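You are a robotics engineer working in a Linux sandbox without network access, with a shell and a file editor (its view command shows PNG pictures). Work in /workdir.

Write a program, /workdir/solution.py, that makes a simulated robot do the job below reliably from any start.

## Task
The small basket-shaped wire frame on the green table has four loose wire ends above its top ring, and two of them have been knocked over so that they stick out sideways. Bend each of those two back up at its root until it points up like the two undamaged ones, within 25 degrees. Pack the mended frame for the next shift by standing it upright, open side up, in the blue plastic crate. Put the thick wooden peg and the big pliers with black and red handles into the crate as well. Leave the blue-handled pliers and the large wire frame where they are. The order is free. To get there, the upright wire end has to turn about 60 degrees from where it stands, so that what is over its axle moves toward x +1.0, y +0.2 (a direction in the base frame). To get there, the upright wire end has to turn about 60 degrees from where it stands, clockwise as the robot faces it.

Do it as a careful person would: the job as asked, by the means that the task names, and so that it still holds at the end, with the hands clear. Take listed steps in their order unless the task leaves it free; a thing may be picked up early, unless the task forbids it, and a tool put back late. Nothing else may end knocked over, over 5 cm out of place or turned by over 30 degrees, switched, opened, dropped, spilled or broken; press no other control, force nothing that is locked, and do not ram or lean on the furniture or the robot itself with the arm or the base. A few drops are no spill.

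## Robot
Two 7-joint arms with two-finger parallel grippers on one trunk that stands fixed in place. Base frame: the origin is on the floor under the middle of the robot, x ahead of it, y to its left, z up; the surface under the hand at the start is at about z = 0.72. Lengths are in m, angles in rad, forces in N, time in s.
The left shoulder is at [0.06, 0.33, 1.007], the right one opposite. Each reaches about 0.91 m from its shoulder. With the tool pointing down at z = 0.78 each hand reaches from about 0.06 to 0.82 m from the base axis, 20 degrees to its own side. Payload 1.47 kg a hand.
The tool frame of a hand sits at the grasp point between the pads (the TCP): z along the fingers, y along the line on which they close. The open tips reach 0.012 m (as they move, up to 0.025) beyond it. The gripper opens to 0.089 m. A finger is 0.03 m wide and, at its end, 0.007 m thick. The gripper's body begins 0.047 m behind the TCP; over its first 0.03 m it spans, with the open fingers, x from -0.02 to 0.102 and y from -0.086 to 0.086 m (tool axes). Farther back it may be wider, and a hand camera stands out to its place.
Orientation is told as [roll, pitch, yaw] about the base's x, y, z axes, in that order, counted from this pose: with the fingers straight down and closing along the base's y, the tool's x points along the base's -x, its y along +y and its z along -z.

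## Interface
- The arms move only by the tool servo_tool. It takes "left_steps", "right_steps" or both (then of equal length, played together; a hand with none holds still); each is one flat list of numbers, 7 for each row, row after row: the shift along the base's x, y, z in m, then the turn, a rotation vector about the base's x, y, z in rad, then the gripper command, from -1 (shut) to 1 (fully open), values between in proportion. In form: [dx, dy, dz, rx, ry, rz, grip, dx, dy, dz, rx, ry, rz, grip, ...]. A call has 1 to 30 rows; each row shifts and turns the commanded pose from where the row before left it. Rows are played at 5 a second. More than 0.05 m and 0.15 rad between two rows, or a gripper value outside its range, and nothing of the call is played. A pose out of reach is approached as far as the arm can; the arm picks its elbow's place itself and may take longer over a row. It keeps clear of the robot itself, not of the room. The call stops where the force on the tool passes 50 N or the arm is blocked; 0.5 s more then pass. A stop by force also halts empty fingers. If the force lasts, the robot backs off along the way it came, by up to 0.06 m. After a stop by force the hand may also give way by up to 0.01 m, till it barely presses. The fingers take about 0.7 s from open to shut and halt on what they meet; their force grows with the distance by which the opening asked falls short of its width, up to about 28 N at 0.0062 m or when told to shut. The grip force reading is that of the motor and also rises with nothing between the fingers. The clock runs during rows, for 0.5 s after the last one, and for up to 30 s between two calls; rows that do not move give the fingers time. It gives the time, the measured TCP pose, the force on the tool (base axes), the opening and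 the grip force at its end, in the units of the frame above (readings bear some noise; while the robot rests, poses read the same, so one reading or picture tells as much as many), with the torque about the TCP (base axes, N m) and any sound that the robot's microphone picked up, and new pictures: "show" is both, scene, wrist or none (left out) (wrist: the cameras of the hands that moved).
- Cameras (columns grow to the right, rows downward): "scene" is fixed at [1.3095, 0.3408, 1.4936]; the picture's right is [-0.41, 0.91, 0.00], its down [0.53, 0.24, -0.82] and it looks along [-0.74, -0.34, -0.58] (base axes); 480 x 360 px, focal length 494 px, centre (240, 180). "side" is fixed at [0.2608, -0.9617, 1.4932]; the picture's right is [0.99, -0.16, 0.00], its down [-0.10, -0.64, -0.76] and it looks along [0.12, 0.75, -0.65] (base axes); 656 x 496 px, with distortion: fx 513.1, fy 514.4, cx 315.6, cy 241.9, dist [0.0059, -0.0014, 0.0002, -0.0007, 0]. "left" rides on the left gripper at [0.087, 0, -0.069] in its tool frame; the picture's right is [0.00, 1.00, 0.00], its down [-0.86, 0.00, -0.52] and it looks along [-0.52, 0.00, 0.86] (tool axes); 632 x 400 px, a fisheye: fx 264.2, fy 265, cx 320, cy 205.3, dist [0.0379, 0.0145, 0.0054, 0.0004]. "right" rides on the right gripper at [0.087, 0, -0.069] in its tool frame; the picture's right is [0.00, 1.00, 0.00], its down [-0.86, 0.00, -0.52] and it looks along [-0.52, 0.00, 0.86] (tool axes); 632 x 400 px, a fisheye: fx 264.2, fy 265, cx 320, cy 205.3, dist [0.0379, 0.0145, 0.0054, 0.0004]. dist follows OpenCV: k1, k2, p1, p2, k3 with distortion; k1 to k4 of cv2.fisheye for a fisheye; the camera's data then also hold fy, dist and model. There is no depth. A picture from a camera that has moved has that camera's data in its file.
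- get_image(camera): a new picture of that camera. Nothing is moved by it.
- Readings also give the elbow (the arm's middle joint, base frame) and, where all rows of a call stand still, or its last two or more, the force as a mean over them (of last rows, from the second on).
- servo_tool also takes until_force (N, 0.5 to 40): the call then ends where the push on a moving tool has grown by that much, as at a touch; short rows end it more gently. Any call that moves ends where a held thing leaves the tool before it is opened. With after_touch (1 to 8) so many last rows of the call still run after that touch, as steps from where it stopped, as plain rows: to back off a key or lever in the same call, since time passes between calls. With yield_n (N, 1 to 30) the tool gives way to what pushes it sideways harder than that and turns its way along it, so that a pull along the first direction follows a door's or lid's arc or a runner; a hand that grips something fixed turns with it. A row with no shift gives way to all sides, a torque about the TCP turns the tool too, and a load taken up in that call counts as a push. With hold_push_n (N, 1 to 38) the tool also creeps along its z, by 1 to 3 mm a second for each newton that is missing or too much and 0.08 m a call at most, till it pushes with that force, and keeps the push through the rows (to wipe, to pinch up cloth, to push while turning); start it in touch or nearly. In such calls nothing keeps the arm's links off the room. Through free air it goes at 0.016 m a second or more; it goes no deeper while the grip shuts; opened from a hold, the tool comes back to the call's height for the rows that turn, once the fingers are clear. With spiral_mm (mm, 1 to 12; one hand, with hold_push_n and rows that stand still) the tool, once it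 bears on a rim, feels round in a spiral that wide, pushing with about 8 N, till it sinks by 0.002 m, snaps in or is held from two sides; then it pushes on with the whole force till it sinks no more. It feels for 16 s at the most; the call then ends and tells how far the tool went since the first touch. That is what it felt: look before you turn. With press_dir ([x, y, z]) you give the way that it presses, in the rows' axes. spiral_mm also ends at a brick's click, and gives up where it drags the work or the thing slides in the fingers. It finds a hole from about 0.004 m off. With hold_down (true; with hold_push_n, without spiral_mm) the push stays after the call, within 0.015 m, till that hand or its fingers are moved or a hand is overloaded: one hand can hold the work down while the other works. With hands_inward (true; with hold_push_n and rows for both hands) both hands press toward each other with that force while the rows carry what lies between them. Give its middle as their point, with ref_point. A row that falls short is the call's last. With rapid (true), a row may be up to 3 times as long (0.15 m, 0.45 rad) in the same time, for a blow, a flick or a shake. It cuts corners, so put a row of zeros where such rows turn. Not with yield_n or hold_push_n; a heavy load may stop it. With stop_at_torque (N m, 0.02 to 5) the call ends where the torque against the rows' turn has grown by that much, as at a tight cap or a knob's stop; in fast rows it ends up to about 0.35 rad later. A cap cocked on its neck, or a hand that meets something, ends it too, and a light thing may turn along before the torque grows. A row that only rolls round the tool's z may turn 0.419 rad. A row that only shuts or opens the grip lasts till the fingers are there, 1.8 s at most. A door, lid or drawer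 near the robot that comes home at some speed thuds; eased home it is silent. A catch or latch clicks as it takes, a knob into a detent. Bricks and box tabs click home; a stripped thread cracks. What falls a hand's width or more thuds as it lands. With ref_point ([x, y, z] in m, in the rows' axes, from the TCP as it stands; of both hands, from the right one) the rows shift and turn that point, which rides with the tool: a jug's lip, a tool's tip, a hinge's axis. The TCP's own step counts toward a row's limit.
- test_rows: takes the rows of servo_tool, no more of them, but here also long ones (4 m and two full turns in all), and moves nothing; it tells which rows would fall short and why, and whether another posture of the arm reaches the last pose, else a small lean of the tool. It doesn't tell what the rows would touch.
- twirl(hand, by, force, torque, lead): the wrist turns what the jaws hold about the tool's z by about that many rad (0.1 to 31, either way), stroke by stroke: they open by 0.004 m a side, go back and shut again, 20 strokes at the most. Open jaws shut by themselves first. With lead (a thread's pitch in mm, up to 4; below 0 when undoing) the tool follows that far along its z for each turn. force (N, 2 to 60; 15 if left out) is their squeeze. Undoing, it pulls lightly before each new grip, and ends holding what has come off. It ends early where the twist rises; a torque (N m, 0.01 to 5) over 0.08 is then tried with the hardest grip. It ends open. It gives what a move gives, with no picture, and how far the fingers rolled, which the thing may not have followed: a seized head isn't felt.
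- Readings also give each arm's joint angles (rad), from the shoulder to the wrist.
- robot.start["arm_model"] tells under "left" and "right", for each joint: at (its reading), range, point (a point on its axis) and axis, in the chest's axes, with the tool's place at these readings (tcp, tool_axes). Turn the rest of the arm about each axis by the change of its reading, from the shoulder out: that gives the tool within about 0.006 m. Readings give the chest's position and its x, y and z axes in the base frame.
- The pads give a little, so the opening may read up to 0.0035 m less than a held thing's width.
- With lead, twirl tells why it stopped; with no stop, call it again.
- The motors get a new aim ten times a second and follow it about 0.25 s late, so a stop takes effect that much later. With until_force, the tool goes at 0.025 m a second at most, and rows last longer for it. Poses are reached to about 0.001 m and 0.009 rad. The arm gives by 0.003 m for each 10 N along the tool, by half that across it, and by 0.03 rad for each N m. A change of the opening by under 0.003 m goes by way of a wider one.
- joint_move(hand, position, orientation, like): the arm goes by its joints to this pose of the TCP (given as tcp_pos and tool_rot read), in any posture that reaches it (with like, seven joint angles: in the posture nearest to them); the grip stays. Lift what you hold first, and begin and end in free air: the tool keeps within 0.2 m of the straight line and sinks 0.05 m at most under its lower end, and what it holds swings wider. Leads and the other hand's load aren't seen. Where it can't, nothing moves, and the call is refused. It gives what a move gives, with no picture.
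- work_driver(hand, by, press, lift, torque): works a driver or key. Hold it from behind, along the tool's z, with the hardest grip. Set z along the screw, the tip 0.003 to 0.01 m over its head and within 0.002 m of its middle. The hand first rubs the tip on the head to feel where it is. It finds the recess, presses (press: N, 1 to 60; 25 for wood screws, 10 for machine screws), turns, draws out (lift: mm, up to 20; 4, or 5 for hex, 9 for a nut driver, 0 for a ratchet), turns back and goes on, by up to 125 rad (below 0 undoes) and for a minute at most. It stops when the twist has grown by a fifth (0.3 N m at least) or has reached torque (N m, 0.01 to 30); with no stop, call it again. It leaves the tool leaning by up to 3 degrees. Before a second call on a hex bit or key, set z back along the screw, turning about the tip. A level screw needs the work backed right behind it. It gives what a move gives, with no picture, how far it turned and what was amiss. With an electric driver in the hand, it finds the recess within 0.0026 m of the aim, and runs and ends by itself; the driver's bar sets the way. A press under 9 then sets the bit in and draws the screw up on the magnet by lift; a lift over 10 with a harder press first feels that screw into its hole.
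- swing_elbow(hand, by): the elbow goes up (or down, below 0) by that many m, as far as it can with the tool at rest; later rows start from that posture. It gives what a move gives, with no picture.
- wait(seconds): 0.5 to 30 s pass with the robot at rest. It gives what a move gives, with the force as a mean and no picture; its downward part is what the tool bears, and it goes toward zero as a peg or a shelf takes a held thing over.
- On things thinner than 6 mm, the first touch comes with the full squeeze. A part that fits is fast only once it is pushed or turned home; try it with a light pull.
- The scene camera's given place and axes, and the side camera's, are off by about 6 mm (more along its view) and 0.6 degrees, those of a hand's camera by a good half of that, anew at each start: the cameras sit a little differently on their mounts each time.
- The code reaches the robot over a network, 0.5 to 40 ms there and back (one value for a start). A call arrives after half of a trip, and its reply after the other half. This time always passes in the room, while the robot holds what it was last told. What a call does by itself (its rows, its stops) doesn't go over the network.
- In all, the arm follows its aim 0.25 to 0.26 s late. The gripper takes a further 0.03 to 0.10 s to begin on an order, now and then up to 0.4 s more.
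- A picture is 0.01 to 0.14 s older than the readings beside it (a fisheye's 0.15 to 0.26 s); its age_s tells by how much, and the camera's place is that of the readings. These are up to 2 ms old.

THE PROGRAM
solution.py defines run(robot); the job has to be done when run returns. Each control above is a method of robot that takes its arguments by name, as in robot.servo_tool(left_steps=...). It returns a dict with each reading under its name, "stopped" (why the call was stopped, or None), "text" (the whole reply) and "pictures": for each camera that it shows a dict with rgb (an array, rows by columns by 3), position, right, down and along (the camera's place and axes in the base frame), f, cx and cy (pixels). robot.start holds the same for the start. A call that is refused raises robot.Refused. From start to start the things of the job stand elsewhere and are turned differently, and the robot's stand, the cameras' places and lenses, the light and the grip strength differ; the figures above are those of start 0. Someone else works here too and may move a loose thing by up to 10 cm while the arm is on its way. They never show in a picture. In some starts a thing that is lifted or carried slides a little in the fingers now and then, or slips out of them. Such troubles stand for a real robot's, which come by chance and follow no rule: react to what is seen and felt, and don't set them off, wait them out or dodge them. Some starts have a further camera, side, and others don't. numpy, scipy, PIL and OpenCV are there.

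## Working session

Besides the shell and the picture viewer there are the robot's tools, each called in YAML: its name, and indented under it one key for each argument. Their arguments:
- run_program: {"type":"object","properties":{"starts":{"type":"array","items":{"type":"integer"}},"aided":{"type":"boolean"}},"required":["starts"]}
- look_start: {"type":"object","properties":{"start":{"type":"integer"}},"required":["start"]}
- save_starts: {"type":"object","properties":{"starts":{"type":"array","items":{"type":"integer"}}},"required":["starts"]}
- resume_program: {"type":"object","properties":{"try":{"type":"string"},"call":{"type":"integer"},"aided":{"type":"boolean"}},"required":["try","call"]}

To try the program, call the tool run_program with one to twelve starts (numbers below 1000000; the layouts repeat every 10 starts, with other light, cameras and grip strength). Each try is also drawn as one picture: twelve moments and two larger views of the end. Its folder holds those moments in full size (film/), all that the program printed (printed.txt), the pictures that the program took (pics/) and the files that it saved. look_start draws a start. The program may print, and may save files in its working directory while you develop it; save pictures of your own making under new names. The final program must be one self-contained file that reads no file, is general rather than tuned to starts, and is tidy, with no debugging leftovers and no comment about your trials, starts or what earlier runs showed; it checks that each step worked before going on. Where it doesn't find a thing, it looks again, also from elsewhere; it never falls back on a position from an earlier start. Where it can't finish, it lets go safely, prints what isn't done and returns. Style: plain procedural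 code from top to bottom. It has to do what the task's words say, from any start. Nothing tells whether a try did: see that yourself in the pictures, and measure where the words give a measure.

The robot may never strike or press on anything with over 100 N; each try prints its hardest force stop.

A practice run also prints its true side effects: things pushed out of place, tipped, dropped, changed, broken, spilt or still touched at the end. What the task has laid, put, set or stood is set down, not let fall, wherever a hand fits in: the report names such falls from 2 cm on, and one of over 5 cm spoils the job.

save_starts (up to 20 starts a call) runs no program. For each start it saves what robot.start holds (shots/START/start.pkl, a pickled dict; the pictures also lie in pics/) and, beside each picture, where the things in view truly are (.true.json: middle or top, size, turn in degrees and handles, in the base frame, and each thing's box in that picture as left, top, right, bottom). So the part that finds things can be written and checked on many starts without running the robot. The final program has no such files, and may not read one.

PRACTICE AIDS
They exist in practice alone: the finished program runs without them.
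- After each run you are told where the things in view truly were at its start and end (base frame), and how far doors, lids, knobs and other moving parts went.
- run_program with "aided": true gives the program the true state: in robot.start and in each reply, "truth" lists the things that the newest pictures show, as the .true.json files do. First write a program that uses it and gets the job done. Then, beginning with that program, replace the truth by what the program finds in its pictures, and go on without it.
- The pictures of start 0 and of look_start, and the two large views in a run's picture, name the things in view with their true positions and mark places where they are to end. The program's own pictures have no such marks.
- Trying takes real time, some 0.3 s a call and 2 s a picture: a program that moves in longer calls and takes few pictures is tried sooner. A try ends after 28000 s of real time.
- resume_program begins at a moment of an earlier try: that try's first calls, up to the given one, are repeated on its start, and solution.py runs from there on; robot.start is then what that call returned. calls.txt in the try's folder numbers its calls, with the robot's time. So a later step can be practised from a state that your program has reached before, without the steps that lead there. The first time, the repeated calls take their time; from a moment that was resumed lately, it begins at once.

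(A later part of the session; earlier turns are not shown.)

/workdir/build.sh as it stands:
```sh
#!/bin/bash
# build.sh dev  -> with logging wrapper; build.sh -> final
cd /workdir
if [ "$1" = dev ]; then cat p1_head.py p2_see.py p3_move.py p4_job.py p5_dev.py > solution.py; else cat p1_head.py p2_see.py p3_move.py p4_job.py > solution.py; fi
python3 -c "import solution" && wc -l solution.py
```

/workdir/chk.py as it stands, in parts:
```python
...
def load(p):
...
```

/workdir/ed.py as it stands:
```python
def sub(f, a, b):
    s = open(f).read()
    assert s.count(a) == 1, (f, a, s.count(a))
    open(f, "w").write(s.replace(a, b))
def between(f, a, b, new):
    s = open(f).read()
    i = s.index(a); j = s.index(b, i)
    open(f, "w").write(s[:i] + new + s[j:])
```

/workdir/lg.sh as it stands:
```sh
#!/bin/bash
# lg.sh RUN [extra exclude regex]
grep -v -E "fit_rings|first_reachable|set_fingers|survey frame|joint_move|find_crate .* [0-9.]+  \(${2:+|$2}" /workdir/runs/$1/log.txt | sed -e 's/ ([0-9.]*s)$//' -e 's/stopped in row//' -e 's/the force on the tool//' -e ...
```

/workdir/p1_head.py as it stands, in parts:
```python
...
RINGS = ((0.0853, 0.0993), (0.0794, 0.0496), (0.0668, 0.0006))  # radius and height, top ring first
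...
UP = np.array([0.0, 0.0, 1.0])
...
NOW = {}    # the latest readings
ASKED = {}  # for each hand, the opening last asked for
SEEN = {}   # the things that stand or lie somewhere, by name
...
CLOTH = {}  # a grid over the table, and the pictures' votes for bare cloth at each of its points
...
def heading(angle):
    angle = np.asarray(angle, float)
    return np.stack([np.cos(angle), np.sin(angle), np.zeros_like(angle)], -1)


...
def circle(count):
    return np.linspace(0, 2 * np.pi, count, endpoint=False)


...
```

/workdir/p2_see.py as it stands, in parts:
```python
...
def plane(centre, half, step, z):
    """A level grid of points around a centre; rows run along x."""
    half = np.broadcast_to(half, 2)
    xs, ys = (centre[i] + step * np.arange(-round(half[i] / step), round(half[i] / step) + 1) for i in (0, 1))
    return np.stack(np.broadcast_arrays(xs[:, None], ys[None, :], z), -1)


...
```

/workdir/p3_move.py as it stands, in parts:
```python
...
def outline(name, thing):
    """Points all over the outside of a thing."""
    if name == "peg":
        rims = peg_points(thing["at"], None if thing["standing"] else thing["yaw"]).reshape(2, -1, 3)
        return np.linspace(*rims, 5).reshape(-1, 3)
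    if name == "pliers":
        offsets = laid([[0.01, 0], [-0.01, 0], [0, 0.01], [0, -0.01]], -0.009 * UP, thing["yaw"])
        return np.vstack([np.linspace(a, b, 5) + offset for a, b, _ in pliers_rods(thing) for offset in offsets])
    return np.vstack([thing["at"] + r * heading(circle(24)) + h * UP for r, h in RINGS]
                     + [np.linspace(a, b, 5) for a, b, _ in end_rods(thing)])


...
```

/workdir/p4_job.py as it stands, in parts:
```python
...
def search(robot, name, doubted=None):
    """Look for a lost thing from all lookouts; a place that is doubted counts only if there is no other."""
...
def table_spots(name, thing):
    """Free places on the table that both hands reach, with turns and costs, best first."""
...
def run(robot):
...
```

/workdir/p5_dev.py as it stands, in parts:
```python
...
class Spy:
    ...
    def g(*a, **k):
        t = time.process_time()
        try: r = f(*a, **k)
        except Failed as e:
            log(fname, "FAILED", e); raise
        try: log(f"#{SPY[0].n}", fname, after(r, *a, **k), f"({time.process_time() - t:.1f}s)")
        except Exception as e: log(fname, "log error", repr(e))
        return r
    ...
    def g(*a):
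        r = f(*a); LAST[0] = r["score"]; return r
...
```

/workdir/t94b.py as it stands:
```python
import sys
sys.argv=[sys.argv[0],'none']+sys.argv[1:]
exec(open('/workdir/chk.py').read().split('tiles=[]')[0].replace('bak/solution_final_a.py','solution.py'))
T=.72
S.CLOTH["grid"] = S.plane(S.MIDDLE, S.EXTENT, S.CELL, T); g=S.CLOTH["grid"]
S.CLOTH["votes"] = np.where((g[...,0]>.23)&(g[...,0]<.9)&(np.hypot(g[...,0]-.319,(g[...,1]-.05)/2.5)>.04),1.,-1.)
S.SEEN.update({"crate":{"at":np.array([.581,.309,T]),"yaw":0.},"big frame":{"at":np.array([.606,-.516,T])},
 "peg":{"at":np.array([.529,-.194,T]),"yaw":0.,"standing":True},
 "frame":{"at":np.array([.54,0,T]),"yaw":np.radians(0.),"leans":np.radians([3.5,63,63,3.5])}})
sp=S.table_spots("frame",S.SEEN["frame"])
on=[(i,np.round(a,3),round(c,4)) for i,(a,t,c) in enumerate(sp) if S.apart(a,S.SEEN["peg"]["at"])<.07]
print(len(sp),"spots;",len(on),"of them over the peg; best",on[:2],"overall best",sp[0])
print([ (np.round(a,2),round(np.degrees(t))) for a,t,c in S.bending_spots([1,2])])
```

View /workdir/runs/042_start93/film.png

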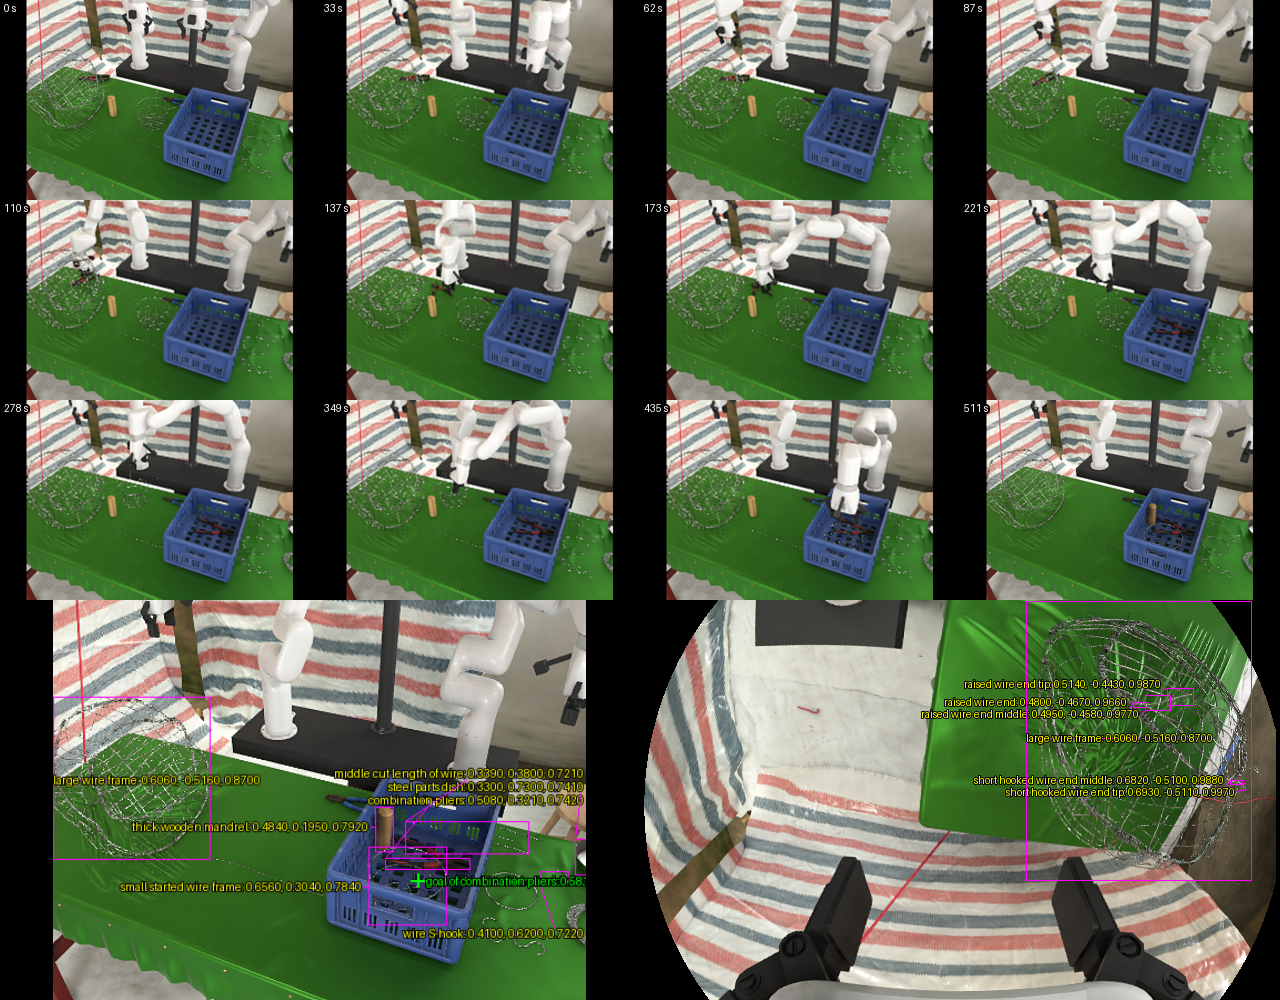

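```bash
cd /workdir && python3 - <<'E'
from ed import sub
import subprocess
f = subprocess.run("grep -l 'def outline' p?_*.py", shell=True, capture_output=True, text=True).stdout.strip()
sub(f, '''    return np.vstack([thing["at"] + r * heading(circle(24)) + h * UP for r, h in RINGS]
''', '''    rings = (*RINGS, (0.024, 0.0))   # and one on its bottom, so that no thing fits in between
    return np.vstack([thing["at"] + r * heading(circle(24)) + h * UP for r, h in rings]
''')
E
./build.sh; cat > t16.py <<'E'
"""fuzz: no offered spot may overlap another thing (independent solid footprints)"""
import numpy as np, solution as S, pickle, sys
from matplotlib.path import Path
E
cat > t16.py <<'E'
"""fuzz: no offered spot may overlap another thing (independent solid footprints)"""
import numpy as np, solution as S, pickle, cv2
T=.72; rng=np.random.default_rng(0)
S.NOW.update(pickle.load(open('shots/4/start.pkl','rb'))); S.ASKED.update(left=.089,right=.089)
S.CLOTH["grid"] = S.plane(S.MIDDLE, S.EXTENT, S.CELL, T); g=S.CLOTH["grid"]
S.CLOTH["votes"] = np.where((g[...,0]>.23)&(g[...,0]<.9),1.,-1.)
def solid(name,t):
    a=t["at"][:2]; y=t["yaw"]; R=np.array([[np.cos(y),np.sin(y)],[-np.sin(y),np.cos(y)]])
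    c=np.stack([np.cos(np.linspace(0,6.28,40)),np.sin(np.linspace(0,6.28,40))],1)
    if name=="frame": p=c*.07
    elif name=="peg": p=c*.02 if t["standing"] else np.array([[-.06,-.02],[.06,-.02],[.06,.02],[-.06,.02]])
    else: p=np.array([[-.1,-.033],[.02,-.025],[.1,-.008],[.1,.008],[.02,.025],[-.1,.033]])
    return cv2.convexHull((a+p@R).astype(np.float32))
bad=tot=0
for trial in range(40):
    S.SEEN.clear()
    S.SEEN.update({"crate":{"at":np.array([.581,.309,T]),"yaw":0.},"big frame":{"at":np.array([.606,-.516,T])}})
    P=lambda: np.array([rng.uniform(.3,.7),rng.uniform(-.27,.05),T])
    S.SEEN["peg"]={"at":P(),"yaw":rng.uniform(0,3),"standing":bool(trial%2)}
    S.SEEN["pliers"]={"at":P(),"yaw":rng.uniform(0,6),"spread":0.}
    S.SEEN["frame"]={"at":P(),"yaw":rng.uniform(0,6),"leans":np.radians([3.5,63,63,3.5])}
    for name in ("frame","peg","pliers"):
        t=S.SEEN[name]
        for at,turn,c in S.table_spots(name,t):
            me=solid(name,dict(t,at=at,yaw=t["yaw"]+turn)); tot+=1
            for o in {"frame","peg","pliers"}-{name}:
                if cv2.intersectConvexConvex(me,solid(o,S.SEEN[o]))[0]>0:
                    bad+=1
                    if bad<6: print(name,"on",o,at,turn,S.SEEN[o])
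print(bad,"bad of",tot)
E
time python3 t16.py; sed -i 's/^print(\[ (np.round.*//' t94b.py; python3 t94b.py
```

```text
1428 solution.py
frame on peg [ 0.45 -0.12  0.72] -0.698131700797731 {'at': array([ 0.55478467, -0.18366825,  0.72      ]), 'yaw': 0.12292057180858407, 'standing': False}
frame on peg [ 0.45 -0.12  0.72] -1.7453292519943293 {'at': array([ 0.55478467, -0.18366825,  0.72      ]), 'yaw': 0.12292057180858407, 'standing': False}
frame on peg [ 0.45 -0.12  0.72] 0.34906585039886595 {'at': array([ 0.55478467, -0.18366825,  0.72      ]), 'yaw': 0.12292057180858407, 'standing': False}
frame on peg [ 0.45 -0.12  0.72] -2.7925268031909276 {'at': array([ 0.55478467, -0.18366825,  0.72      ]), 'yaw': 0.12292057180858407, 'standing': False}
frame on peg [ 0.65 -0.1   0.72] -1.3962634015954638 {'at': array([ 0.55478467, -0.18366825,  0.72      ]), 'yaw': 0.12292057180858407, 'standing': False}
92 bad of 218710
2724 spots; 0 of them over the peg; best [] overall best (array([ 0.59, -0.02,  0.72]), np.float64(2.094395102393195), np.float64(0.0010770329614269018))
real	1m15.431s
user	1m7.822s
sys	0m7.545s
```

```bash
cd /workdir && python3 - <<'E'
import glob,re,numpy as np
# did the peg or the frame ever change place before a hand had touched it?
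for f in sorted(glob.glob('runs/0[23]*/log.txt')):
    L=open(f).read().split('\n')
    for name in ('peg','frame','pliers'):
        P=[]
        for l in L:
            if re.search(rf' pick {name} ',l) or (name=='frame' and ' bend ' in l): break
            m=re.search(rf' locate {name} \[ *(\S+) +(\S+) ',l)
            if m: P.append((float(m[1]),float(m[2])))
        if len(P)>1 and np.ptp(P,axis=0).max()>0.02: print(f.split('/')[1],name,P)
E
```

```text
020_start9 pliers [(0.357, -0.471), (0.366, -0.442), (0.367, -0.443)]
021_start2 pliers [(0.373, -0.28), (0.403, -0.239)]
021_start6 pliers [(0.327, -0.302), (0.296, -0.249)]
023_start11 pliers [(0.382, -0.515), (0.384, -0.602)]
027_start32 peg [(0.619, -0.152), (0.707, -0.29), (0.708, -0.29), (0.708, -0.29), (0.708, -0.29), (0.708, -0.29), (0.708, -0.289), (0.708, -0.289), (0.708, -0.29), (0.708, -0.29), (0.708, -0.29)]
027_start32 frame [(0.59, 0.0), (0.629, -0.202)]
027_start32 pliers [(0.371, -0.276), (0.442, -0.288)]
030_start36 pliers [(0.329, -0.304), (0.321, -0.254)]
035_start65 pliers [(0.404, -0.615), (0.413, -0.676)]
```

```bash
cd /workdir && W=170 ./lg.sh 027_start32 | sed -n 1,60p
```

```text
[32] #17 locate_crate crate [0.631 0.306] yaw 1 sc 0.96
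[43] #25 locate frame [0.59 0. 0.72] yaw 13 sc 0.95 leans [ 4 65 67 4] sure 0.34
[46] #29 locate peg [ 0.619 -0.152 ] yaw 0 sc 0.85 standing
[49] #33 locate pliers [ 0.371 -0.276 ] yaw 277 sc 0.88 spread 0
[49] #34 plan_grasp left both handles [ 0.37 -0.26 0.74 4.84 0. 0. ] room 0.078
[59] #38 confirm pliers [ 0.003 -0. ] sc 0.90
[64] call 41 10 (left hand): touch [0.3719, -0.2583, 0.7462] {F: [-0.6, 0.6, 0.9] g: 0.1}
[67] pick FAILED the hand met something on its way to the pliers
[76] #51 locate pliers [ 0.442 -0.288 ] yaw 312 sc 0.85 spread 0
[76] #52 plan_grasp left both handles [ 0.43 -0.27 0.74 -0.83 0. 0. ] room 0.037
[91] #58 confirm pliers [0. 0.] sc 0.87
[99] #63 pliers_shown 0.84
[104] #65 pick pliers left w 0.0616 gf 27.7 F [-0.2, -0.8, -3.4] M [0.06, 0.07, -0.05]
[113] #68 carry left w 0.061 gf 26.3 F [-0.9, -2.8, -3.2] M [-0.34, 0.16, 0.05]
[114] #70 find_crate [0.631 0.306] 0.25 check
[135] #83 locate_crate crate [0.646 0.498] yaw -19 sc 0.97
[135] put FAILED the crate is no longer where it was
[139] #85 carry left w 0.061 gf 26.1 F [0.4, -0.6, -3.4] M [-0.03, 0.03, 0.0]
[140] #87 find_crate [0.646 0.498] 0.94 check
[140] call 88 8 (left hand): touch [0.591, 0.5242, 0.8738] {F: [0.7, 0.0, -3.9] g: 25.3}
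[145] put FAILED the pliers met something on its way into the crate
[149] #91 carry left w 0.061 gf 26.0 F [-1.2, 0.1, -3.9] M [-0.01, 0.03, -0.01]
[150] #93 find_crate [0.646 0.498] 0.94 check
[150] call 94 8 (left hand): touch [0.5901, 0.5253, 0.873] {F: [-0.2, 0.3, -2.9] g: 26.0}
[155] put FAILED the pliers met something on its way into the crate
[159] #97 carry left w 0.061 gf 26.2 F [0.0, 0.2, -2.4] M [0.05, 0.0, 0.0]
[160] #99 find_crate [0.646 0.498] 0.94 check
[160] call 100 9 (left hand): touch [0.5899, 0.5243, 0.8703] {F: [-0.9, 0.1, -3.2] g: 25.3}
[166] put FAILED the pliers met something on its way into the crate
[169] #103 carry left w 0.061 gf 25.6 F [0.4, -0.7, -3.6] M [-0.01, 0.02, 0.01]
[170] #105 find_crate [0.646 0.498] 0.95 check
[170] call 106 9 (left hand): touch [0.5901, 0.5261, 0.8649] {F: [0.6, 0.6, -2.7] g: 25.1}
[176] put FAILED the pliers met something on its way into the crate
[190] call 111 7 (left hand): the held thing left the tool; the commanded pose is now [0.4212, -0.2239, 0.9059] {F: [-0.3, -0.4, -1.2] g: 18.7}
[192] carry FAILED the pliers slipped out of the fingers
[192] put FAILED the pliers slipped out of the fingers
[221] #132 locate frame [ 0.629 -0.202 ] yaw 13 sc 0.77 leans [ 4 4 58 67] sure 0.23
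[221] #132 bending_spots 12 [(array([0.61, 0.02, 0.72]), (-2.443460952792061), (0.040384243301259226))]
[221] #133 plan_grasp right ring [ 0.7 -0.25 0.81 -2.13 0.07 0.12] room 0.003
[228] #137 confirm frame [-0.001 -0. ] sc 0.94
[237] #142 confirm frame [-0. -0.001] sc 0.88
[241] #144 pick frame right w 0.004 gf 25.6 F [1.3, -0.8, -0.3] M [-0.06, -0.08, -0.02]
[249] call 148 4 (right hand): passed its limit at 55 N (the re [0.4905, -0.0033, 0.8653] {F: [3.4, 0.6, 0.3] g: 25.3}
[250] carry FAILED the right hand was stopped: 4 (right hand): passed its limit at 55 N (the readings are from after the stop); the commanded pose is now the measured one
[250] put FAILED the right hand was stopped: 4 (right hand): passed its limit at 55 N (the readings are from after the stop); the commanded pose is now the measured one
[255] call 152 7 (right hand): passed its limit at 71 N (the re [0.4602, 0.0161, 0.9165] {F: [-0.3, -0.8, 2.9] g: 24.7}
[256] carry FAILED the right hand was stopped: 7 (right hand): passed its limit at 71 N (the readings are from after the stop); the commanded pose is now the measured one
[256] put FAILED the right hand was stopped: 7 (right hand): passed its limit at 71 N (the readings are from after the stop); the commanded pose is now the measured one
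[258] call 155 9 (right hand): passed its limit at 73 N (the re [0.4613, 0.0161, 0.9166] {F: [-0.3, 0.1, 4.4] g: 24.2}
[261] carry FAILED the right hand was stopped: 9 (right hand): passed its limit at 73 N (the readings are from after the stop); the commanded pose is now the measured one
[261] put FAILED the right hand was stopped: 9 (right hand): passed its limit at 73 N (the readings are from after the stop); the commanded pose is now the measured one
[263] call 158 9 (right hand): passed its limit at 72 N (the re [0.4583, 0.0173, 0.9169] {F: [-1.2, -1.2, 4.1] g: 24.4}
[266] carry FAILED the right hand was stopped: 9 (right hand): passed its limit at 72 N (the readings are from after the stop); the commanded pose is now the measured one
[266] put FAILED the right hand was stopped: 9 (right hand): passed its limit at 72 N (the readings are from after the stop); the commanded pose is now the measured one
[267] call 161 9 (right hand): passed its limit at 57 N (the re [0.4569, 0.0165, 0.9164] {F: [-1.6, -1.3, 5.1] g: 24.6}
[270] carry FAILED the right hand was stopped: 9 (right hand): passed its limit at 57 N (the readings are from after the stop); the commanded pose is now the measured one
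[270] put FAILED the right hand was stopped: 9 (right hand): passed its limit at 57 N (the readings are from after the stop); the commanded pose is now the measured one
[272] call 164 9 (right hand): passed its limit at 70 N (the re [0.4543, 0.0196, 0.9166] {F: [0.5, 0.1, -0.2] g: 24.2}
[275] carry FAILED the right hand was stopped: 9 (right hand): passed its limit at 70 N (the readings are from after the stop); the commanded pose is now the measured one
[275] put FAILED the right hand was stopped: 9 (right hand): passed its limit at 70 N (the readings are from after the stop); the commanded pose is now the measured one
```

```bash
cd /workdir && ./build.sh && cp solution.py bak/solution_final_d.py
```

```text
1428 solution.py
```

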